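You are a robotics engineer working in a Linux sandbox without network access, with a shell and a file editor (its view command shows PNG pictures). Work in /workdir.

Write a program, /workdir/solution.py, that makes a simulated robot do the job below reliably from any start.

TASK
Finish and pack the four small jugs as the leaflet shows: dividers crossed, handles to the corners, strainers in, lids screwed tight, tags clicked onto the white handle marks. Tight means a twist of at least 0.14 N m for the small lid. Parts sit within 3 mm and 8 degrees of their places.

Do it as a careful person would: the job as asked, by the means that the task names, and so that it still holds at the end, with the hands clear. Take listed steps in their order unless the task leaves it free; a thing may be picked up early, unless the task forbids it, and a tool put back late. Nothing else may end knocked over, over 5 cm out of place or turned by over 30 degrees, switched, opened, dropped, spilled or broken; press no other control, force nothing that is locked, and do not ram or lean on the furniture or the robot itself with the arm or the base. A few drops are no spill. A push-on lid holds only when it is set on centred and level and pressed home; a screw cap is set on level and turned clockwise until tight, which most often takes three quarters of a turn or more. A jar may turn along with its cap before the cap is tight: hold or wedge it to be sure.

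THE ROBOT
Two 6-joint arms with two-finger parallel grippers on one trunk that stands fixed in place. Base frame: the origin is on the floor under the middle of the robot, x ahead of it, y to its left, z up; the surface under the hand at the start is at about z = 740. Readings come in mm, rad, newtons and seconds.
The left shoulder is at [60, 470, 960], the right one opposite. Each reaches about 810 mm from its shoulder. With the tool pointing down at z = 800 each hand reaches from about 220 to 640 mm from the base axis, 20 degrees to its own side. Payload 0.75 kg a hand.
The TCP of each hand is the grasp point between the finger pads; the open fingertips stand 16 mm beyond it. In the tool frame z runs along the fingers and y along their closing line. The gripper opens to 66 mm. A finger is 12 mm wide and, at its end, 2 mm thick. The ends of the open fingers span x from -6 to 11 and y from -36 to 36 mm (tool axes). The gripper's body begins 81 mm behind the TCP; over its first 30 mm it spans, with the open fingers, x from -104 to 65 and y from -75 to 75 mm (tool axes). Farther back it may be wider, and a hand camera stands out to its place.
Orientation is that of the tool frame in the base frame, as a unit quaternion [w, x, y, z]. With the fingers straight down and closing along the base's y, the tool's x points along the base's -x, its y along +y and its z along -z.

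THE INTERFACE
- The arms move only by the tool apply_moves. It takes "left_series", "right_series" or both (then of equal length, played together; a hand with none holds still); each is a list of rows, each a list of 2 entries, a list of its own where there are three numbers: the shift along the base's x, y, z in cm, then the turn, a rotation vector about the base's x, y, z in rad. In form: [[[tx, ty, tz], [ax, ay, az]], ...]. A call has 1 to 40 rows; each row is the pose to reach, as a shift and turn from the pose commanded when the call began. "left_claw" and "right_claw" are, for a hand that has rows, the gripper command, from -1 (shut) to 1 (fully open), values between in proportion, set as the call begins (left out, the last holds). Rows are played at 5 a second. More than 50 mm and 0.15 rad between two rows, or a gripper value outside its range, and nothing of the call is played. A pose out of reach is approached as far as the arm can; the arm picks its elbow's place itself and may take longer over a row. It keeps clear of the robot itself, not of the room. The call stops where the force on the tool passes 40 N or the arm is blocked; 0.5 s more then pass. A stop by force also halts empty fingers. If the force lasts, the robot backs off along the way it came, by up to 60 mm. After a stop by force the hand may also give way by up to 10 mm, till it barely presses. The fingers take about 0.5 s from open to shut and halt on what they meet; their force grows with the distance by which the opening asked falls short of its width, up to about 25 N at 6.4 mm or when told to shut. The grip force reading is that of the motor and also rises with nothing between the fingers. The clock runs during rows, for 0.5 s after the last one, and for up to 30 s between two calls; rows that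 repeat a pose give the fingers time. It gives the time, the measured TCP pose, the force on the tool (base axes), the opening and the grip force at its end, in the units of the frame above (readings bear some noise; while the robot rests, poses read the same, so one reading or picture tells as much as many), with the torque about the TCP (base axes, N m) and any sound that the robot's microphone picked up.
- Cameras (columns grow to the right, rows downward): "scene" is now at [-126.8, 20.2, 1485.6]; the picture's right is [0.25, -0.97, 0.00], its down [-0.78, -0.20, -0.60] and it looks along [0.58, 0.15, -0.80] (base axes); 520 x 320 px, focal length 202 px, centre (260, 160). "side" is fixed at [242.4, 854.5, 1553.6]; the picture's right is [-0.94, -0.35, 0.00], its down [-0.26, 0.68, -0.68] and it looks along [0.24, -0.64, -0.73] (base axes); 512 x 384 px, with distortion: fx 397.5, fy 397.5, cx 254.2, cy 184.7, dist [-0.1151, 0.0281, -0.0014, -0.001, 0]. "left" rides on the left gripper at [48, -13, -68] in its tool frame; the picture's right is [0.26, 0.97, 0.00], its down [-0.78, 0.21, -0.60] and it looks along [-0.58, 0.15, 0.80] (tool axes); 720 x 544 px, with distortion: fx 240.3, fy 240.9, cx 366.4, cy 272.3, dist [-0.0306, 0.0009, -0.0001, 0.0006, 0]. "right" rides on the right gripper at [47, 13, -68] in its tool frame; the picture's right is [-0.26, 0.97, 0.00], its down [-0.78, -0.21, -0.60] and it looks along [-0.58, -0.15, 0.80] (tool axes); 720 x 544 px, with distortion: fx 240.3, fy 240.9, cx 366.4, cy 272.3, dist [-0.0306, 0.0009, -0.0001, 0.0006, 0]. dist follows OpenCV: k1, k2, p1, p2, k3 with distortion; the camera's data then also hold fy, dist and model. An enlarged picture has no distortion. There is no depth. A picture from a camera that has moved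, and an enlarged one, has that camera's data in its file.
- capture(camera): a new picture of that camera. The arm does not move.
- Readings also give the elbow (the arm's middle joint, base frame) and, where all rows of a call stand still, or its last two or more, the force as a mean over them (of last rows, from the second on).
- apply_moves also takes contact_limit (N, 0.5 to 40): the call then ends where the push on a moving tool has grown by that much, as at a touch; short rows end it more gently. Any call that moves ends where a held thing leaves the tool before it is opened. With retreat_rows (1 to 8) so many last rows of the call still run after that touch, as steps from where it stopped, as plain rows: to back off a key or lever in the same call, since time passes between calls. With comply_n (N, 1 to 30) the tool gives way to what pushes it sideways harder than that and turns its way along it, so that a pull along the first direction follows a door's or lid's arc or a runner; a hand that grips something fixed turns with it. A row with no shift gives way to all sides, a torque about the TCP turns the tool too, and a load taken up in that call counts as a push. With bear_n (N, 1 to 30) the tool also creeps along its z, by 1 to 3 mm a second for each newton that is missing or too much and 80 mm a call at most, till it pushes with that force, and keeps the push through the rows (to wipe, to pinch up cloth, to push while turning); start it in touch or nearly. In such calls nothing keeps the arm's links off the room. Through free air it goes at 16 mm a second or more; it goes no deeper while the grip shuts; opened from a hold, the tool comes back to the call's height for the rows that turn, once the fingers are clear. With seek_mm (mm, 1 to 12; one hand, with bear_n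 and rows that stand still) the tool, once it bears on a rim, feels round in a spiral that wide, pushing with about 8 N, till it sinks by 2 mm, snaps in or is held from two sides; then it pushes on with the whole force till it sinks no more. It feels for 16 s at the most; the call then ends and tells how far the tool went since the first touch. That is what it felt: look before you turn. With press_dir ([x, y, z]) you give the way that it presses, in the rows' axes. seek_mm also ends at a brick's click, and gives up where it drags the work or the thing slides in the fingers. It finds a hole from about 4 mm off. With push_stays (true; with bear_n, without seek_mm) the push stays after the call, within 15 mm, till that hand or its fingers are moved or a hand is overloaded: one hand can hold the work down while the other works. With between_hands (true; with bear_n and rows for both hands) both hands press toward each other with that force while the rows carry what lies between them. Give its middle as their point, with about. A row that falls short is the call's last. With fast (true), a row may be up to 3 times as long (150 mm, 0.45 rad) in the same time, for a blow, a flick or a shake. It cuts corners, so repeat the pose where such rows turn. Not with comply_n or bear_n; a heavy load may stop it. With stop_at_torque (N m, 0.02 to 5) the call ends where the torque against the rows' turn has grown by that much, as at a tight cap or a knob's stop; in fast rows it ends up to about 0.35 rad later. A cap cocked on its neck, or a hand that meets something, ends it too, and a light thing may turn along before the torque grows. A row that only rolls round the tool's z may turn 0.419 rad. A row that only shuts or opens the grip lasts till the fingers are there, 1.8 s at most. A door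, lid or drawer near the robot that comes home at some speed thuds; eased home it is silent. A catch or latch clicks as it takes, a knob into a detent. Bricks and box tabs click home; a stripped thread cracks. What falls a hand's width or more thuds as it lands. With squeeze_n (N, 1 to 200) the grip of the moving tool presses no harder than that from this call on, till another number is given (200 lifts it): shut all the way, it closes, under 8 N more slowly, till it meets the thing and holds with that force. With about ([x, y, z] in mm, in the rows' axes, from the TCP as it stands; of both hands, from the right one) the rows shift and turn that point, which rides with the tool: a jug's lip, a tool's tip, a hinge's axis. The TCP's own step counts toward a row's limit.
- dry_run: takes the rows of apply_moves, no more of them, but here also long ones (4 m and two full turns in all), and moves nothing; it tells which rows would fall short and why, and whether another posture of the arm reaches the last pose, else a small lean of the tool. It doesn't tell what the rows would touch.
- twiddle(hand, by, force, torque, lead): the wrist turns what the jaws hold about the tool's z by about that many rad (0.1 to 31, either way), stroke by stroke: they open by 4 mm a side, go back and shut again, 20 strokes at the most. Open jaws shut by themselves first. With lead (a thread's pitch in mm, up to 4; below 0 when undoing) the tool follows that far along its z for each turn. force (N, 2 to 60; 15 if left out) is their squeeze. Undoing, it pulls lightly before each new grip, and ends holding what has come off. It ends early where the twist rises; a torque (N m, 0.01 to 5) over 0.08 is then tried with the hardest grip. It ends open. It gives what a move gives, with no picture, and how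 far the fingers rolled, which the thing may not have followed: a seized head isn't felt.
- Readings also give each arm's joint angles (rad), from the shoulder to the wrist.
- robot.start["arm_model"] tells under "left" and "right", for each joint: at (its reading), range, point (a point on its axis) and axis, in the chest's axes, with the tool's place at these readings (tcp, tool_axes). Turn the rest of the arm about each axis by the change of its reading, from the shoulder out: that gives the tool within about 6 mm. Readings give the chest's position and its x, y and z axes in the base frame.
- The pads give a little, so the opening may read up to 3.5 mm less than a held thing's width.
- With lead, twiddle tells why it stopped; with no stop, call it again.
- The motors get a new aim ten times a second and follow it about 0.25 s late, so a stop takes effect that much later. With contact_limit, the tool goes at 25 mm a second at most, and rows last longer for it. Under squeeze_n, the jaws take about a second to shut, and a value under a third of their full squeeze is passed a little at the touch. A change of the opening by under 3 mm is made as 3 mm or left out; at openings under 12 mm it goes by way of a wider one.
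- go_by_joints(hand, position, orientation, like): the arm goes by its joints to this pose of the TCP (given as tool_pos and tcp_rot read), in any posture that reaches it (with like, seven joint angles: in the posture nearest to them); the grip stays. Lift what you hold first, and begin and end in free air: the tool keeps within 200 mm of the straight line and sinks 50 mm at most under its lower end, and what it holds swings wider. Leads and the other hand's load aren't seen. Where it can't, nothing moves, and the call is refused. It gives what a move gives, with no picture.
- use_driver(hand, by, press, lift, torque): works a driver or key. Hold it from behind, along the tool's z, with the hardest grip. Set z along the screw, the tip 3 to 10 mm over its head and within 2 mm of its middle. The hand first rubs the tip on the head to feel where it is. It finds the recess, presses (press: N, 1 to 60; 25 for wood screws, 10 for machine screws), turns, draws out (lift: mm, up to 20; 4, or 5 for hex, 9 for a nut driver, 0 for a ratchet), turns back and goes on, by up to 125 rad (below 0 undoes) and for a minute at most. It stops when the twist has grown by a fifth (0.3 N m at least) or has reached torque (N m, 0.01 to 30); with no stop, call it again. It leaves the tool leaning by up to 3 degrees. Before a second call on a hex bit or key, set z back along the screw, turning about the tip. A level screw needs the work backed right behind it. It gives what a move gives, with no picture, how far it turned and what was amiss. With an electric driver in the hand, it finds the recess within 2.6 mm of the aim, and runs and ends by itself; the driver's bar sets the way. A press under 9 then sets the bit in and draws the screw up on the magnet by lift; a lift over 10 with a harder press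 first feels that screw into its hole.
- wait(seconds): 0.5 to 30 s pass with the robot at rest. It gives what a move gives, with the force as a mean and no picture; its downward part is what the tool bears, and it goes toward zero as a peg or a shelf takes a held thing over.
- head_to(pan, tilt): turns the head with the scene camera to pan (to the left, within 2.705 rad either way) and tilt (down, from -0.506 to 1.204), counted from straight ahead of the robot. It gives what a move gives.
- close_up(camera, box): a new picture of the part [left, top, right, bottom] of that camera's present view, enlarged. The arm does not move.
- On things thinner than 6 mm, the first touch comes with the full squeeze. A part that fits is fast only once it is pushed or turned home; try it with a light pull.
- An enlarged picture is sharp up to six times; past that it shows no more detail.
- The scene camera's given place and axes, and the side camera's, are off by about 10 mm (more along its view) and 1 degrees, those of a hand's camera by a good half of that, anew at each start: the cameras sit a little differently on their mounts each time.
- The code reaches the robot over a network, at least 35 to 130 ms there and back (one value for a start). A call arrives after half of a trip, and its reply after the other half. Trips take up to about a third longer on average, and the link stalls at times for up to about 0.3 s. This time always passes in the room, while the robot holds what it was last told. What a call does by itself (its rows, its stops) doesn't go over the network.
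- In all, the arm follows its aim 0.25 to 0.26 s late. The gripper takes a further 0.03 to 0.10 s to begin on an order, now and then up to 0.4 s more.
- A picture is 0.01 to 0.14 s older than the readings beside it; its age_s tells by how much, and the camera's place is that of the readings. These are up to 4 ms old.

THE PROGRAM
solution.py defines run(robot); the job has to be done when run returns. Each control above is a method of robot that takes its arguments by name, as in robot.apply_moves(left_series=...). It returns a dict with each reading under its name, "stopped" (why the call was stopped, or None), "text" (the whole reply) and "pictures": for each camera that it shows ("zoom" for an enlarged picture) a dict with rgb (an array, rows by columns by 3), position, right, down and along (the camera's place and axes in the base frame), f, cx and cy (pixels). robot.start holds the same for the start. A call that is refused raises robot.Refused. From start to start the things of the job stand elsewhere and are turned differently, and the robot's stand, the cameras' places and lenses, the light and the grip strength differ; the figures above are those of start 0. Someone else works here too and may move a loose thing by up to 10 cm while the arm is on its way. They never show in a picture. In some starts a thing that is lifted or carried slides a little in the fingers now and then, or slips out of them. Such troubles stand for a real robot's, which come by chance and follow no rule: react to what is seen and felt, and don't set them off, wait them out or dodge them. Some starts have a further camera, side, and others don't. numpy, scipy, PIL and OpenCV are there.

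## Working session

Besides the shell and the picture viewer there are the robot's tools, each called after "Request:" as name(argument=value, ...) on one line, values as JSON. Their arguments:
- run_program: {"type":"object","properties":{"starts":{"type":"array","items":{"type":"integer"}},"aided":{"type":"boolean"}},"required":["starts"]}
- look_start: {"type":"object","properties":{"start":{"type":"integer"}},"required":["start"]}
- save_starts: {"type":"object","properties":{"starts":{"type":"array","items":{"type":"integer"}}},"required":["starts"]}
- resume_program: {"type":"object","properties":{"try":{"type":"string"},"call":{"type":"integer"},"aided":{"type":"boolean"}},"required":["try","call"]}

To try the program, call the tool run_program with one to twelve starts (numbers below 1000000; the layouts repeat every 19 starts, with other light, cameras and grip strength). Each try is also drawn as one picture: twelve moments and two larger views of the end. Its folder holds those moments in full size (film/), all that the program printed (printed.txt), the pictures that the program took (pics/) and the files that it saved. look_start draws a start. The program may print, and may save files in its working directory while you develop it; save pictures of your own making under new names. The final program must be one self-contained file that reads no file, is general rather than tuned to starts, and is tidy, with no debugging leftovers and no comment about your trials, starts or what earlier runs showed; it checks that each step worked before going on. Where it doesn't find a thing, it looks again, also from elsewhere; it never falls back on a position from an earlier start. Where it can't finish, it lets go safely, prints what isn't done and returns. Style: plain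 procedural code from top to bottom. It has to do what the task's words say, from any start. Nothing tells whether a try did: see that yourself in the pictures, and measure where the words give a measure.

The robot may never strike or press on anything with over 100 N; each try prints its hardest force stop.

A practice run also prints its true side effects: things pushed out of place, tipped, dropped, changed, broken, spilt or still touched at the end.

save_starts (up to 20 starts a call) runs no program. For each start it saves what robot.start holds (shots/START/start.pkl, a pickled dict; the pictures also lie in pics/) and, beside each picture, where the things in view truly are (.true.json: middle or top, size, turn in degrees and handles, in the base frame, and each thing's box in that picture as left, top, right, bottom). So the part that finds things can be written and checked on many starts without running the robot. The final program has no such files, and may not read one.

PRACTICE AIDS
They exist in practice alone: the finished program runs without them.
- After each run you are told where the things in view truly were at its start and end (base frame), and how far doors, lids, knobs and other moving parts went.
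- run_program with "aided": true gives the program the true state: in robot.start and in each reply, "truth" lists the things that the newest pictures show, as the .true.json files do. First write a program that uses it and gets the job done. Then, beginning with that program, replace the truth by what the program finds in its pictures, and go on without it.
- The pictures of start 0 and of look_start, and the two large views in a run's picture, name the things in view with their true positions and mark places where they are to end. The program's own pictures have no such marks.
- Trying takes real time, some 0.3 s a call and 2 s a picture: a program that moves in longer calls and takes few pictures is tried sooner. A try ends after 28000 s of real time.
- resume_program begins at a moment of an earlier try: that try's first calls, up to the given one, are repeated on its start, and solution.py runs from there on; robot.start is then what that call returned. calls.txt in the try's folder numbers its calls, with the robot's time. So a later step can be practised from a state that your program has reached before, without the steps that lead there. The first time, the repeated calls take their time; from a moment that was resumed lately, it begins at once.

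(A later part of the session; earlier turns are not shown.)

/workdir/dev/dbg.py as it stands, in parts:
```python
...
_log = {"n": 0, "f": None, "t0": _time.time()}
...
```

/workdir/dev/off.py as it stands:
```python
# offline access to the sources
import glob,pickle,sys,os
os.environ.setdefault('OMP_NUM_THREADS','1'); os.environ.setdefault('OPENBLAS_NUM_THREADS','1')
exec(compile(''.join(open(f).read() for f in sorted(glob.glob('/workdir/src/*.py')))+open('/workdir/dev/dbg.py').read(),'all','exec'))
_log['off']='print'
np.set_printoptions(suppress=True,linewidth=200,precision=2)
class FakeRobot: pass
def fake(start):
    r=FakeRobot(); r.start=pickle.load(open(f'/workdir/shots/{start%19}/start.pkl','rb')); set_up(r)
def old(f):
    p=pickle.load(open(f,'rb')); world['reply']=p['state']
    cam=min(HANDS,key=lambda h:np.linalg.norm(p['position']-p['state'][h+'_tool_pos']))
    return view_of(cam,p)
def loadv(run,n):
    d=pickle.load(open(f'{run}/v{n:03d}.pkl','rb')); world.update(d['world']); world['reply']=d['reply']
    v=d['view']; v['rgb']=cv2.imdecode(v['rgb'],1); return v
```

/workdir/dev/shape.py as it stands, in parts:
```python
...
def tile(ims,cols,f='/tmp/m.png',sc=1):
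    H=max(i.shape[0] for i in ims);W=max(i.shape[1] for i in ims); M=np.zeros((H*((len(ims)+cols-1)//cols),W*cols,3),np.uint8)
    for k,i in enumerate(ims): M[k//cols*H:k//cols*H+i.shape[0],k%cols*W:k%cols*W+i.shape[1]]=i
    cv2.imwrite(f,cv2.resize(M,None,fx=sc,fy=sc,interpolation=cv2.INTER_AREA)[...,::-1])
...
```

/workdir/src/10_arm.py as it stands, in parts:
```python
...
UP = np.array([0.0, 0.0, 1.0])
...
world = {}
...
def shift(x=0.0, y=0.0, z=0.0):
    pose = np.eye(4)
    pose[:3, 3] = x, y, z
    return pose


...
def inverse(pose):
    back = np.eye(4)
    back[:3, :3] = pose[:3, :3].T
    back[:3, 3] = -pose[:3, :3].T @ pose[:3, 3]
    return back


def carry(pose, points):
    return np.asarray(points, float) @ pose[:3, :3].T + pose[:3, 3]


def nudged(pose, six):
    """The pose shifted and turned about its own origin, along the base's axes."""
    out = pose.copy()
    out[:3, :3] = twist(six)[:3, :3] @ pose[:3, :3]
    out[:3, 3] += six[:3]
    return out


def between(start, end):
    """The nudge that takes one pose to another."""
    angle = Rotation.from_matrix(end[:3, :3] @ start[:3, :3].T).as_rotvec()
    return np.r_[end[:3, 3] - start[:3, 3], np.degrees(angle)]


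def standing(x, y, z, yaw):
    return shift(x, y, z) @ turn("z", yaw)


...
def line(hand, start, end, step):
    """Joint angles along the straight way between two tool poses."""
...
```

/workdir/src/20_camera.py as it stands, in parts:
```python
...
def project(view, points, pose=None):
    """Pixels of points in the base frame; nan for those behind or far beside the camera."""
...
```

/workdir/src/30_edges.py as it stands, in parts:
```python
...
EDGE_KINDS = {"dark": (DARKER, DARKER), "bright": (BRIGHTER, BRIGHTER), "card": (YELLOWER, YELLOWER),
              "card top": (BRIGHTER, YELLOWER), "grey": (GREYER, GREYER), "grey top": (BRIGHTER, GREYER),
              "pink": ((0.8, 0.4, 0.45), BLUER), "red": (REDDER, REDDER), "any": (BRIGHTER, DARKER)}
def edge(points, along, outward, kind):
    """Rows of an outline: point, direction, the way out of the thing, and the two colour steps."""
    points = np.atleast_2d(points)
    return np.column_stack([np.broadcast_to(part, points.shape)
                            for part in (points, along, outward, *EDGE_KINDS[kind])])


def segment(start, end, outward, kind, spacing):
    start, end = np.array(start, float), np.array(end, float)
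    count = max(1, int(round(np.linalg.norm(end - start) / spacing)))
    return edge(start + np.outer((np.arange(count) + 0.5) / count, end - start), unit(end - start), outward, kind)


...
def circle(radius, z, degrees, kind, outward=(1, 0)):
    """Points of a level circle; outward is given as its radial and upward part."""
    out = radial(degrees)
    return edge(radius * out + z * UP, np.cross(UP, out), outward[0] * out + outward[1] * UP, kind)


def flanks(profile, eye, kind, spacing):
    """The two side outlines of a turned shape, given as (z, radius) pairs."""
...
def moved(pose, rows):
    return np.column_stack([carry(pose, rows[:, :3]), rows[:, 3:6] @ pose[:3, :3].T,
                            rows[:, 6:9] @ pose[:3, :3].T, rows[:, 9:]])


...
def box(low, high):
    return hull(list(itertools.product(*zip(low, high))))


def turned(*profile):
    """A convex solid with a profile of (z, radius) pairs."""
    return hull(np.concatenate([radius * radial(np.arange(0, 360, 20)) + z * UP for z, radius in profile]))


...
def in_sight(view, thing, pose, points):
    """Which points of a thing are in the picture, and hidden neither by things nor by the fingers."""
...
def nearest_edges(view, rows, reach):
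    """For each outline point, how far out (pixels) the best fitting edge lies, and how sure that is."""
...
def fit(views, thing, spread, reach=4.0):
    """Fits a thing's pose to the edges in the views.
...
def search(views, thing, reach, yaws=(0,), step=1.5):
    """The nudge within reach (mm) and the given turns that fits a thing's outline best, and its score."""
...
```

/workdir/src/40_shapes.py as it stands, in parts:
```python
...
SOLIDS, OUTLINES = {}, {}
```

View /tmp/m.png

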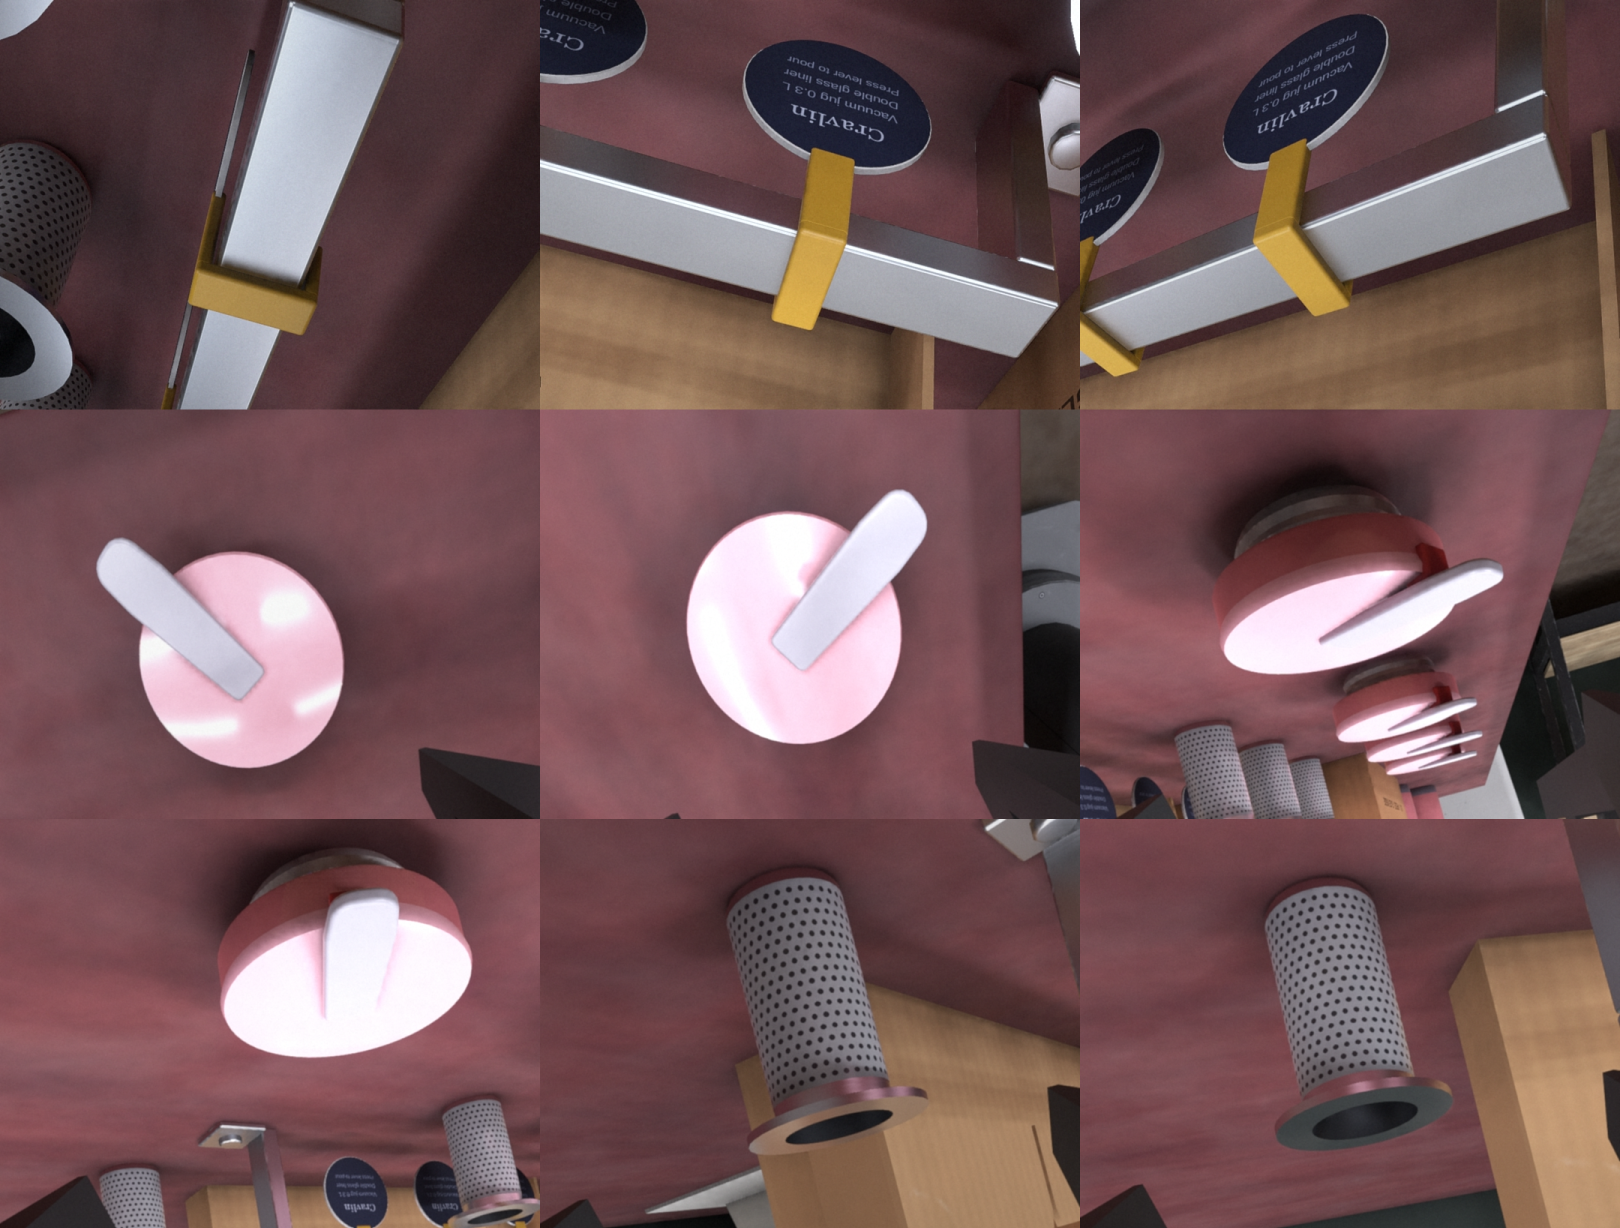

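```bash
cd /workdir && cat >> dev/shape.py <<'E'
def warp(view,pose,axes,lo,hi,at,ppm,grid=10):
    """picture on the plane of the thing's frame spanned by two axes (a right, b up), third coordinate = at"""
    a,b=axes; c=3-a-b; W=int((hi[0]-lo[0])*ppm); H=int((hi[1]-lo[1])*ppm)
    P=np.zeros((H,W,3)); P[...,a]=lo[0]+np.arange(W)/ppm; P[...,b]=(hi[1]-np.arange(H)/ppm)[:,None]; P[...,c]=at
    im=cv2.remap(view['rgb'],np.nan_to_num(project(view,carry(pose,P)),nan=-9).astype(np.float32),None,cv2.INTER_CUBIC); im=(255*(im/255.)**.7).astype(np.uint8); o=im.copy()
    for x in np.arange(np.ceil(lo[0]/grid)*grid,hi[0],grid): cv2.line(o,(int((x-lo[0])*ppm),0),(int((x-lo[0])*ppm),H),(0,255,0))
    for y in np.arange(np.ceil(lo[1]/grid)*grid,hi[1],grid): cv2.line(o,(0,int((hi[1]-y)*ppm)),(W,int((hi[1]-y)*ppm)),(0,255,0))
    im=cv2.addWeighted(im,.7,o,.3,0)
    for x in np.arange(np.ceil(lo[0]/grid)*grid,hi[0],grid): cv2.putText(im,'%d'%x,(int((x-lo[0])*ppm)-8,H-3),0,.35,(255,255,0))
    for y in np.arange(np.ceil(lo[1]/grid)*grid,hi[1],grid): cv2.putText(im,'%d'%y,(0,int((hi[1]-y)*ppm)+4),0,.35,(255,255,0))
    return im
def jugpose(x,y,yaw): return standing(x,y,740,yaw)@shift(20)
E
timeout 100 python - <<'E'
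exec(open('/workdir/dev/off.py').read()); exec(open('/workdir/dev/shape.py').read())
r='runs/009_start0'; J=jugpose(383,412,-2)
tile([warp(loadv(r,20),J,(0,2),(-95,-5),(55,185),0,4),warp(loadv(r,21),J,(0,2),(-95,65),(55,185),0,5),warp(loadv(r,15),jugpose(353,533,-5),(0,1),(-95,-50),(55,50),172,5),warp(loadv(r,24),jugpose(566,418,19),(0,1),(-95,-50),(55,50),172,5)],2)
E
```

```text
(no output)
```

View /tmp/m.png

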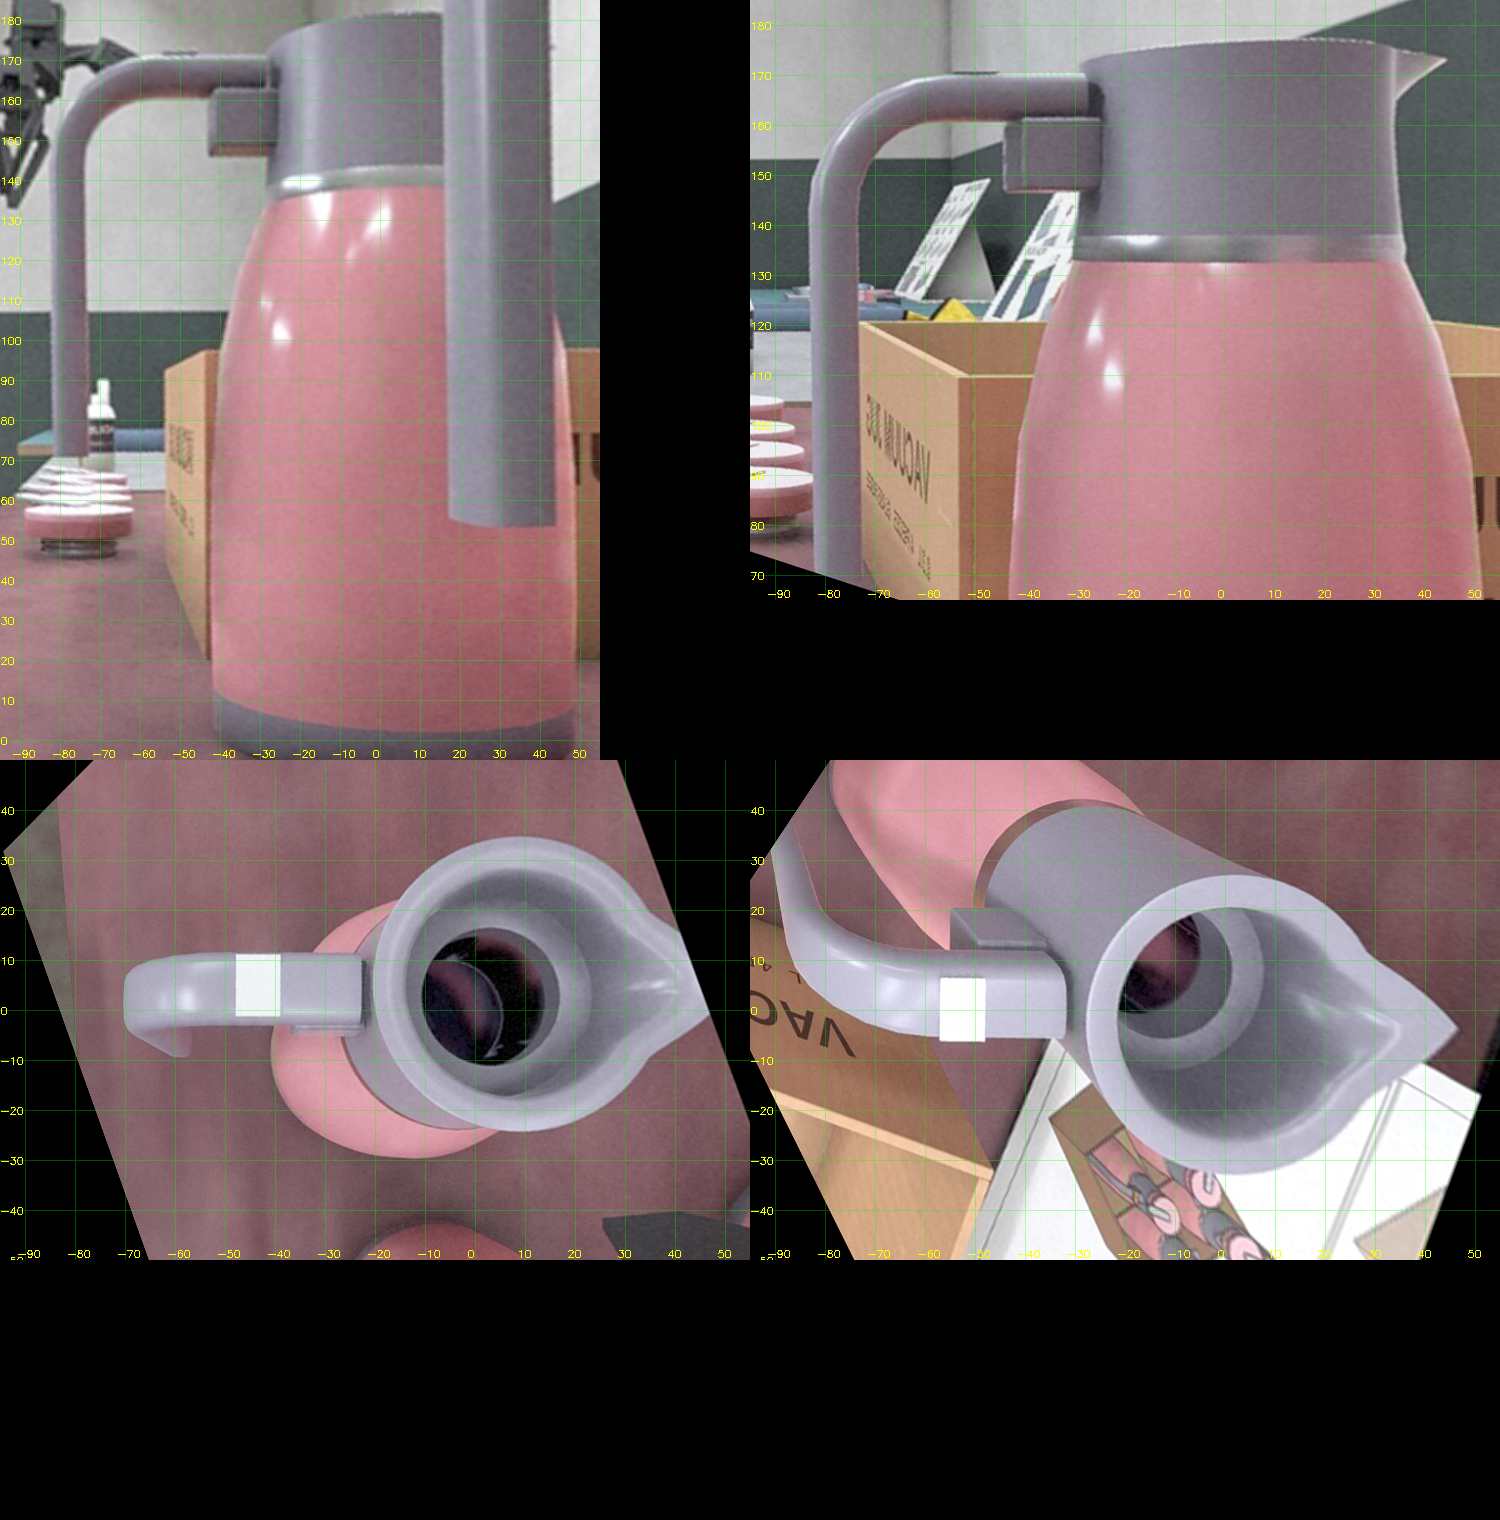

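```bash
cd /workdir && timeout 100 python - <<'E'
exec(open('/workdir/dev/off.py').read()); exec(open('/workdir/dev/shape.py').read())
r='runs/010_start0'; T=standing(460,-14,808,-90); L=standing(312,-268,740,0)
ims=[warp(loadv(r,15),T,(0,1),(-45,-25),(25,25),0,8,5),warp(loadv(r,16),T,(0,1),(-45,-25),(25,25),0,8,5),warp(loadv(r,17),T,(0,2),(-45,-60),(25,5),-10,7,5),
warp(loadv(r,18),L,(0,1),(-45,-40),(40,35),28,6.5,5),warp(loadv(r,19),L,(0,1),(-45,-40),(40,35),28,6.5,5),warp(loadv(r,20),L,(0,2),(-45,-15),(40,50),0,6.5,5),
warp(loadv(r,22),standing(515,-258,740,-30),(0,2),(-35,-15),(35,70),0,5.5,5),warp(loadv('runs/009_start0',30),standing(404,26,740,0),(0,1),(-30,-30),(30,30),54,7,5),warp(loadv('runs/009_start0',28),standing(311,36,740,38),(0,1),(-45,-35),(45,35),28,6,5)]
tile(ims,3)
v=loadv('runs/008_start0',21); D1=standing(535,-90,740,-90); D2=standing(618,-72,740,-99)
tile([warp(v,D1,(0,1),(-130,-40),(130,40),90,4),warp(v,D2,(0,1),(-130,-40),(130,40),90,4),warp(loadv('runs/008_start0',19),D1,(0,2),(-130,0),(130,100),0,4)],1,'/tmp/m2.png')
E
```

```text
(no output)
```

View /tmp/m.png

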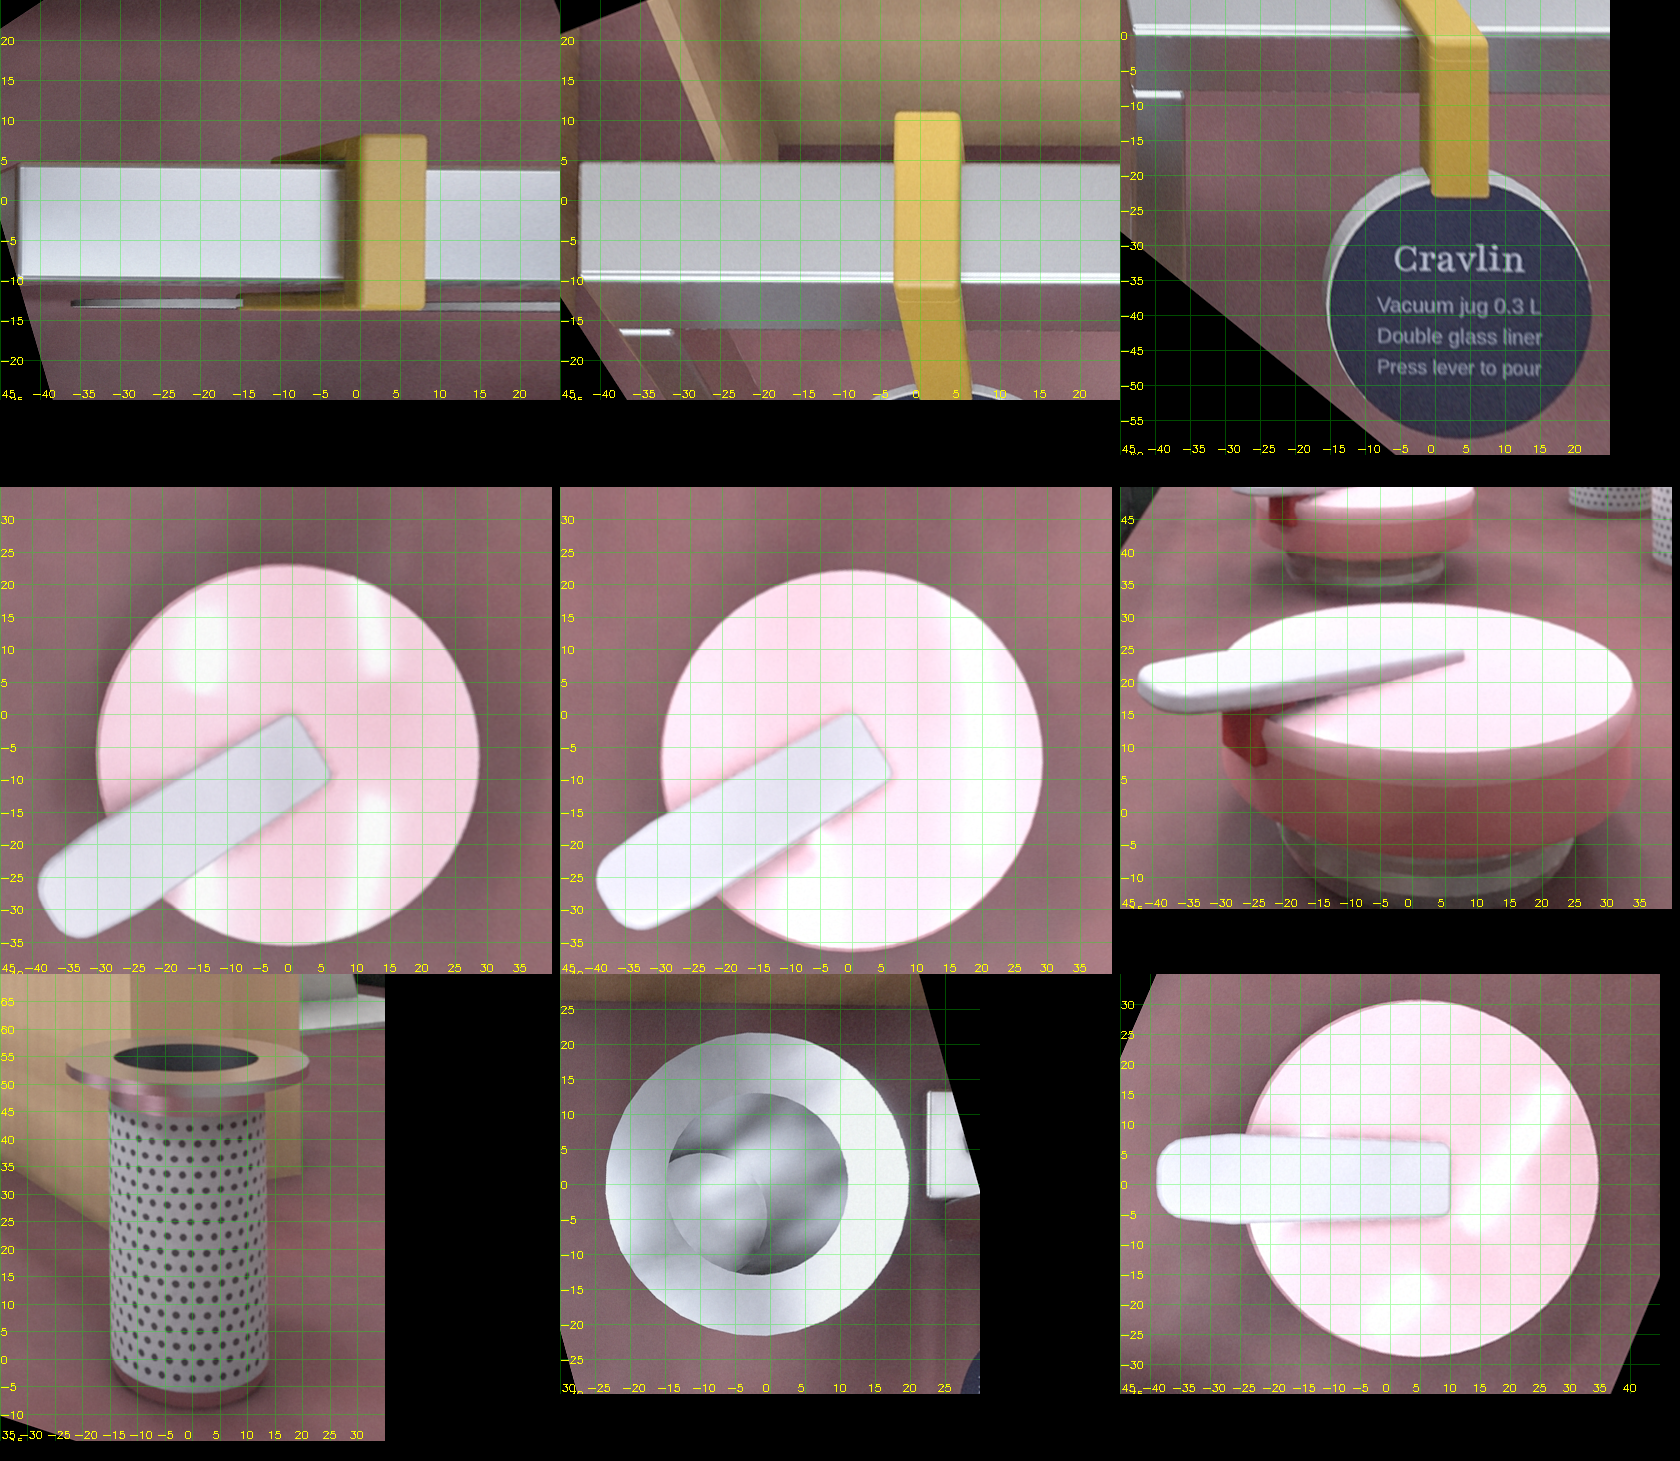

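View /tmp/m2.png

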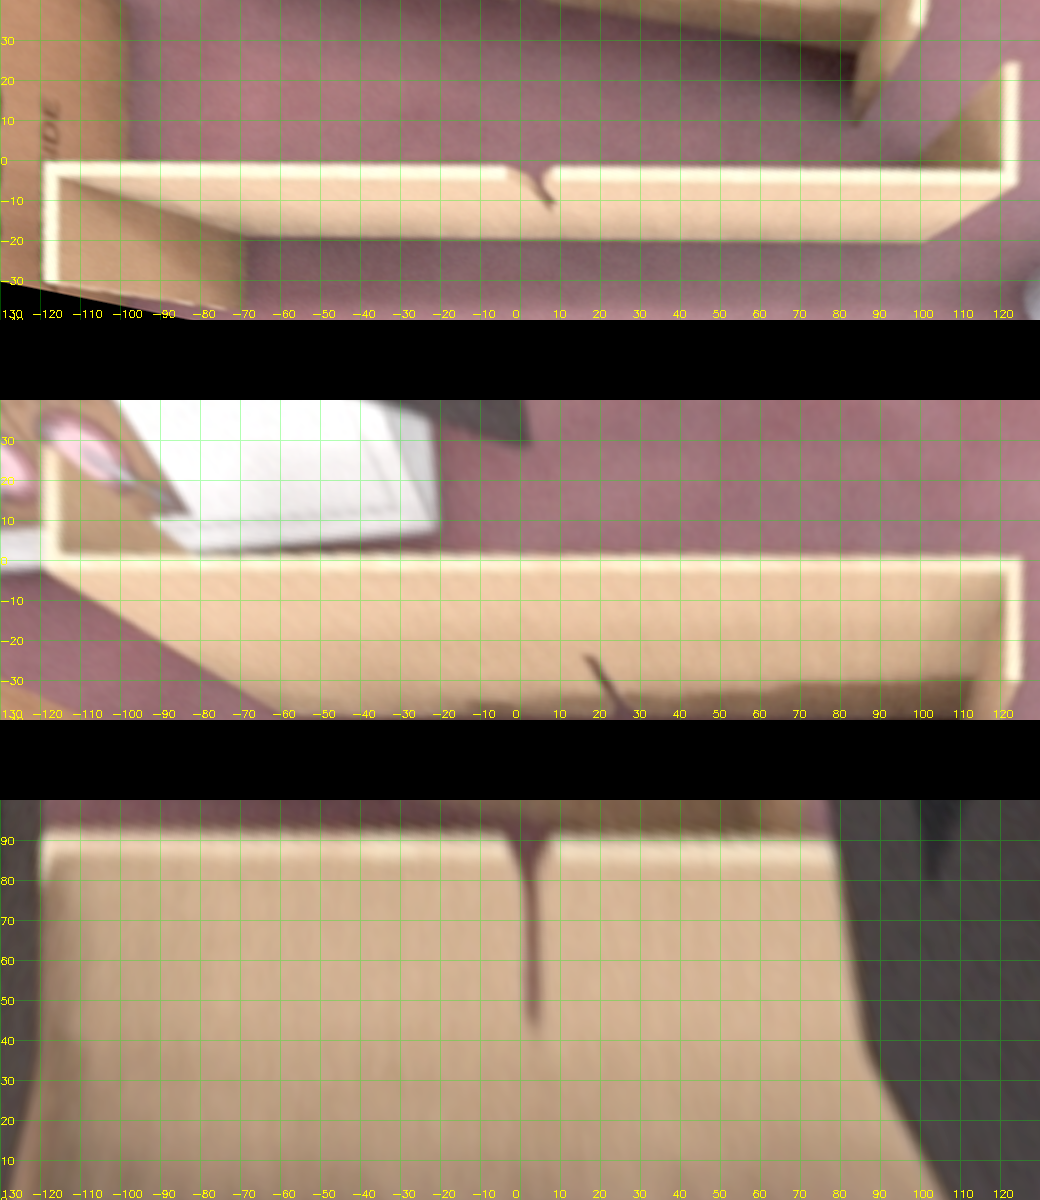

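```bash
cd /workdir && cat > dev/dims.py <<'E'
exec(open('dev/off.py').read()); exec(open('dev/shape.py').read())
_log['off']=True
def dimfit(kind,P,fn,items,solid,reaches=(1.5,1,1,.7,.7,.5,.5),sc=0.75,cols=3):
    names=list(P); x=np.array([P[n][0] for n in names],float); sd=[max(P[n][1],1e-4) for n in names]; n0=len(x)
    SOLIDS[kind]=solid; OUTLINES[kind]=lambda eye:fn(dict(zip(names,x)),eye); poses=[]
    for v,pose,*yw in items:
        t=dict(kind=kind,pose=pose); world['things']=[t]
        t['pose']=nudged(t['pose'],search([v],t,12,yw[0] if yw else (0,),1)[0]); nd,_,f=fit([v],t,(3,3,3,.2,.2,3),2); t['pose']=nudged(t['pose'],nd); poses.append(t['pose']); print(between(pose,t['pose']),f)
    X=np.r_[x,np.zeros(6*len(items))]; X0=X.copy(); SD=np.r_[sd,np.tile([3,3,3,.15,.15,3],len(items))]
    for k,(v,pose,*_) in enumerate(items): X0[n0+6*k+2]=pose[2,3]-poses[k][2,3]+2; X0[n0+6*k+3:n0+6*k+5]=between(poses[k],pose)[3:5]
    for reach in reaches:
        A=np.diag(SD**-2.); b=-(X-X0)/SD**2; ims=[]; res=[]
        for k,(v,*_) in enumerate(items):
            def f(X):
                pose=nudged(poses[k],X[n0+6*k:n0+6*k+6]); return moved(pose,fn(dict(zip(names,X)),carry(inverse(poses[k]),v['pose'][:3,3]))),pose
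            rows,pose=f(X); t=dict(kind=kind,pose=pose); world['things']=[t]; ok=in_sight(v,t,pose,rows[:,:3]); s=v['focus'][0]/np.linalg.norm(rows[:,:3].mean(0)-v['pose'][:3,3])
            px,ac,off,sure=nearest_edges(v,rows[ok],max(2,reach*s)); J=np.zeros((ok.sum(),len(X)))
            for i in list(range(n0))+list(range(n0+6*k,n0+6*k+6)):
                d=X.copy(); d[i]+=1e-3; r2=f(d)[0]
                if len(r2)==len(rows): J[:,i]=((project(v,r2[ok][:,:3])-px)*ac).sum(1)/1e-3
            w=sure/(1+(off/(.5*max(2,reach*s)))**2)**2; A+=J.T*w@J; b+=J.T@(w*off); res+=list(off[sure>.2]/s)
            im=v['rgb'].copy()
            for p,su in zip(px,sure): cv2.circle(im,tuple(int(q*16) for q in p),22,(0,255,0) if su>.15 else (0,80,255),-1,cv2.LINE_AA,4)
            ims.append(im)
        X+=np.linalg.solve(A,b)
    s=np.sqrt(np.diag(np.linalg.inv(A))); print(kind,'mad mm %.2f'%(1.48*np.median(np.abs(res))),' '.join('%s=%.2f(%.2f)'%z for z in zip(names,X,s)))
    print('dz',np.array([poses[k][2,3]+X[n0+6*k+2]-items[k][1][2,3] for k in range(len(items))])); tile(ims,cols,sc=sc)
def ring(pts,kind,sp):
    pts=np.array(pts,float); return np.concatenate([segment(a,b,np.cross(b-a,UP),kind,sp) for a,b in zip(pts,np.roll(pts,-1,0))])
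r9,r10='runs/009_start0','runs/010_start0'
if sys.argv[1]=='jug':
    def fn(p,eye):
        A=np.arange(0,360,8.); az=np.degrees(np.arctan2(eye[1],eye[0])); near=az+np.arange(-64,65,8.)
        return np.concatenate([circle(p['rim'],p['zrim'],A[4:-3],'grey top'),circle(p['mouth'],172,A[5:-4],'bright',(-1,0)),circle(p['neck'],p['zneck'],A,'dark'),
          flanks([(141,p['c0']),(155,p['c1']),(169,p['c2'])],eye,'grey',4),
          flanks([(10,p['b10']),(30,44),(50,p['b50']),(70,p['b70']),(90,p['b90']),(110,p['b110']),(132,p['b132'])],eye,'pink',5),
          circle(p['rs'],p['zs'],near,'pink',(0,1)),circle(p['rb'],p['zb'],near,'pink',(0,-1)),
          ring([(-p['m1'],-p['mw'],p['zm']),(-p['m0'],-p['mw'],p['zm']),(-p['m0'],p['mw'],p['zm']),(-p['m1'],p['mw'],p['zm'])],'bright',2),
          *[segment((-p['hx'],s*p['hy'],65),(-p['hx'],s*p['hy'],145),(0,s,0),'grey',8) for s in (1,-1) if abs(eye[1])<0.3*abs(eye[0])],
          *[segment((-p['hx']+s*p['ht'],0,65),(-p['hx']+s*p['ht'],0,145),(s,0,0),'grey',8) for s in (1,-1) if abs(eye[0]+80)<0.3*abs(eye[1])]])
    P=dict(rim=(29.5,1),zrim=(171.5,.3),mouth=(23.5,1),neck=(15.5,1),zneck=(155,3),c0=(30,1),c1=(29,1),c2=(29.5,1),b10=(44,1),b50=(44,1),b70=(43,1),b90=(41.5,1),b110=(38,1),b132=(31,1),rs=(31,1),zs=(133,2),rb=(44,1),zb=(8,2),m0=(47.2,1),m1=(55.8,1),mw=(6.2,1),zm=(169,1),hx=(79,1),hy=(7,1),ht=(4.5,1))
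    sol=[turned((0,42),(60,42),(100,38),(135,28.5)),turned((135,27),(150,27)),box((-83,-6,60),(-75,6,155)),box((-75,-6,160),(-28,6,167.5)),box((-44,-7,147),(-25,7,160))]
    I=[(loadv(r9,15),shift(9,4)@jugpose(353,533,-5),range(-6,7,3)),(loadv(r9,24),jugpose(566,418,19)),(loadv(r9,22),jugpose(632,583,-9)),(loadv(r9,23),jugpose(632,583,-9))]+[(loadv(r9,n),jugpose(383,412,-2)) for n in (19,20,21)]+[(loadv('runs/008_start0',18),jugpose(383,412,-2)),(loadv('runs/008_start0',17),jugpose(632,583,-9))]
    dimfit('jug',P,fn,I,sol,sc=.7)
if sys.argv[1]=='lid':
    def fn(p,eye):
        A=np.arange(0,360,8.); az=np.degrees(np.arctan2(eye[1],eye[0])); near=az+np.arange(-64,65,8.)
        lv=[(p['l0'],p['w0'],p['z0']),(-32,p['w1'],p['z1']),(-41,p['w2'],31),(-p['l1'],3,31)]; lv=np.array(lv); lv=np.r_[lv,lv[::-1]*(1,-1,1)]
        return np.concatenate([circle(p['top'],p['ztop'],A[abs(A-180)>20],'bright'),flanks([(14,29.5),(24,29.5)],eye,'red',3),circle(29.5,p['zb'],near,'red',(0,-1))[:99*int(eye[2]<np.hypot(*eye[:2]))],
           flanks([(1,p['plug']),(12,p['plug'])],eye,'grey',3),ring(lv,'grey',2.5)])
    P=dict(top=(29.2,1),ztop=(26,2),zb=(13,2),plug=(22,1),l0=(4,1),l1=(43.5,1),w0=(6,1),w1=(7.3,1),w2=(5.8,1),z0=(30,1),z1=(31,.3))
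    L=standing(311.5,-275,740,31)
    I=[(loadv(r10,n),L,range(-6,7,3)) for n in (18,19,20,21)]+[(loadv(r9,n),standing(311,36,740,38)@shift(7)) for n in (28,29)]
    dimfit('lid',P,fn,I,[turned((13.5,28.5),(25,28.5)),box((-42,-5,28),(3,5,29.5))],sc=.7)
if sys.argv[1]=='strainer':
    def fn(p,eye):
        A=np.arange(0,360,10.)
        return np.concatenate([circle(21,54,A,'any'),circle(p['hole'],54,A,'any',(-1,0)),flanks([(4,p['r']),(46,p['r'])],eye,'grey',3),circle(p['r'],p['zb'],np.degrees(np.arctan2(eye[1],eye[0]))+np.arange(-60,61,12.),'grey',(0,-1))])
    I=[(loadv(r10,n),standing(515,-258,740,0)) for n in (22,23)]+[(loadv(r9,n),standing(404,26,740,0)) for n in (30,31,32)]
    dimfit('strainer',dict(hole=(12.6,1),r=(13.7,1),zb=(2.5,1)),fn,I,[turned((3,13),(52,13)),turned((52.3,20.5),(53.5,20.5))],sc=.7)
if sys.argv[1]=='tag':
    EDGE_KINDS['yellow']=((0.5,0.35,-0.8),)*2
    def fn(p,eye):
        w=p['w']; A=np.radians(np.arange(20,341,10.)); o=np.c_[np.sin(A),0*A,np.cos(A)]; a=p['a']
        R=[ring([(-a,-w,0),(a,-w,0),(a,w,0),(-a,w,0)],'yellow',1.5)]
        R+=[segment((s*a,-w,-3),(s*a,-w,-p['strap']),(s,0,0),'yellow',2) for s in (1,-1)]+[segment((-a,-w,-p['strap']),(a,-w,-p['strap']),(0,0,-1),'yellow',2)]
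        R+=[segment((-a,w,-p['leg']),(-a,w,-3),(0,1,0),'yellow',2),segment((-a,w,-p['leg']),(-a,p['wi'],-p['leg']),(0,0,-1),'yellow',1)]
        R+=[edge(18*o+(0,-p['yd'],-p['zd']),np.cross(o,(0,1,0)),o,'any')[:99*int(eye[1]<-30)]]
        return np.concatenate(R)
    T=standing(460,-14,808,-90)
    dimfit('tag',dict(w=(10.7,1),a=(4,1),strap=(22,1),leg=(14,2),wi=(8.3,.1),yd=(10,1),zd=(37,1)),fn,[(loadv(r10,n),T) for n in (15,16,17)],[box((-3.5,-10,-2.5),(3.5,10,-.5)),box((-3.5,-10,-21),(3.5,-8.5,-1)),box((-50,-7,-11.5),(50,7,-2.5))],sc=.7)
E
for k in strainer lid tag jug; do timeout 200 python dev/dims.py $k; cp /tmp/m.png /tmp/m_$k.png; done
```

```text
[-3.77 -3.5   1.98 -0.07 -0.13 -0.01] 0.972972972972973
[-4.37 -5.05  1.66 -0.13 -0.1  -0.01] 0.9819819819819819
[-2.65 -0.4   3.69  0.   -0.01 -0.01] 0.9722222222222222
[-2.53 -0.13  3.81 -0.01  0.   -0.01] 0.9861111111111112
[-1.54 -1.02  4.05 -0.01 -0.   -0.01] 1.0
strainer mad mm 0.05 hole=12.61(0.02) r=13.67(0.05) zb=2.77(0.15)
dz [2.2  1.88 3.73 3.86 4.13]
[-0.08  0.72  1.97 -0.   -0.01  0.36] 0.8260869565217391
[0.52 0.14 1.79 0.01 0.   0.53] 0.8255813953488372
[ 1.21 -0.47 -0.34 -0.02 -0.05  6.16] 0.4954128440366973
[-12.     8.87  -3.69  -0.01   0.05   0.56] 0.5688073394495413
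[-2.5  -0.68  3.66  0.01  0.   -0.41] 0.7391304347826086
[-2.08 -0.03  3.83 -0.   -0.   -0.91] 0.8043478260869565
lid mad mm 0.14 top=29.50(0.09) ztop=26.03(0.14) zb=13.37(0.18) plug=22.17(0.77) l0=3.91(0.10) l1=43.85(0.16) w0=5.70(0.06) w1=7.13(0.05) w2=6.32(0.09) z0=29.01(0.23) z1=31.05(0.22)
dz [ 0.61  0.6  -0.53 -3.95  2.4   2.62]
[-3.01 -2.12  2.06 -0.    0.01 -0.6 ] 0.8260869565217391
[-2.04 -1.12  1.62 -0.04 -0.01 -0.34] 0.8421052631578947
[-2.29 -1.12  2.45 -0.03  0.07 -1.03] 0.9175257731958762
tag mad mm 0.05 w=10.65(0.06) a=4.05(0.02) strap=21.57(0.13) leg=14.00(2.00) wi=8.30(0.10) yd=10.75(0.13) zd=37.10(0.16)
dz [2.7  1.68 1.42]
[ 0.52 -0.1   2.1  -0.17 -0.07 -0.02] 0.6462264150943396
[-0.21 -1.27  2.8   0.01 -0.03 -1.21] 0.47767857142857145
[ 1.27 -2.59  2.09 -0.06 -0.13 -0.5 ] 0.5123152709359606
[-0.8  -0.68  2.07 -0.14 -0.11 -0.55] 0.3446327683615819
[ 0.94  1.96  1.6  -0.06  0.03  0.36] 0.30522088353413657
[ 1.67  1.11 -0.16 -0.01 -0.01 -0.73] 0.24537037037037038
[-1.82  8.56  0.07 -0.02 -0.09  1.57] 0.24271844660194175
[ 0.81 -0.02  3.5   0.14  0.04  0.76] 0.6936170212765957
[ 2.84 -2.7   1.6  -0.12 -0.13  0.11] 0.8636363636363636
jug mad mm 0.21 rim=29.25(0.08) zrim=172.32(0.08) mouth=22.76(0.07) neck=15.32(0.06) zneck=157.48(0.12) c0=29.99(0.21) c1=28.83(0.22) c2=29.04(0.22) b10=43.35(0.20) b50=43.86(0.14) b70=43.32(0.12) b90=42.04(0.13) b110=38.88(0.15) b132=31.26(0.23) rs=30.40(0.11) zs=132.43(0.15) rb=43.43(0.17) zb=6.93(0.51) m0=47.41(0.14) m1=56.49(0.16) mw=6.34(0.05) zm=169.59(0.11) hx=79.15(0.70) hy=7.56(0.35) ht=4.86(0.70)
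dz [0.76 1.84 1.22 1.23 0.71 0.59 0.59 1.39 0.98]
```

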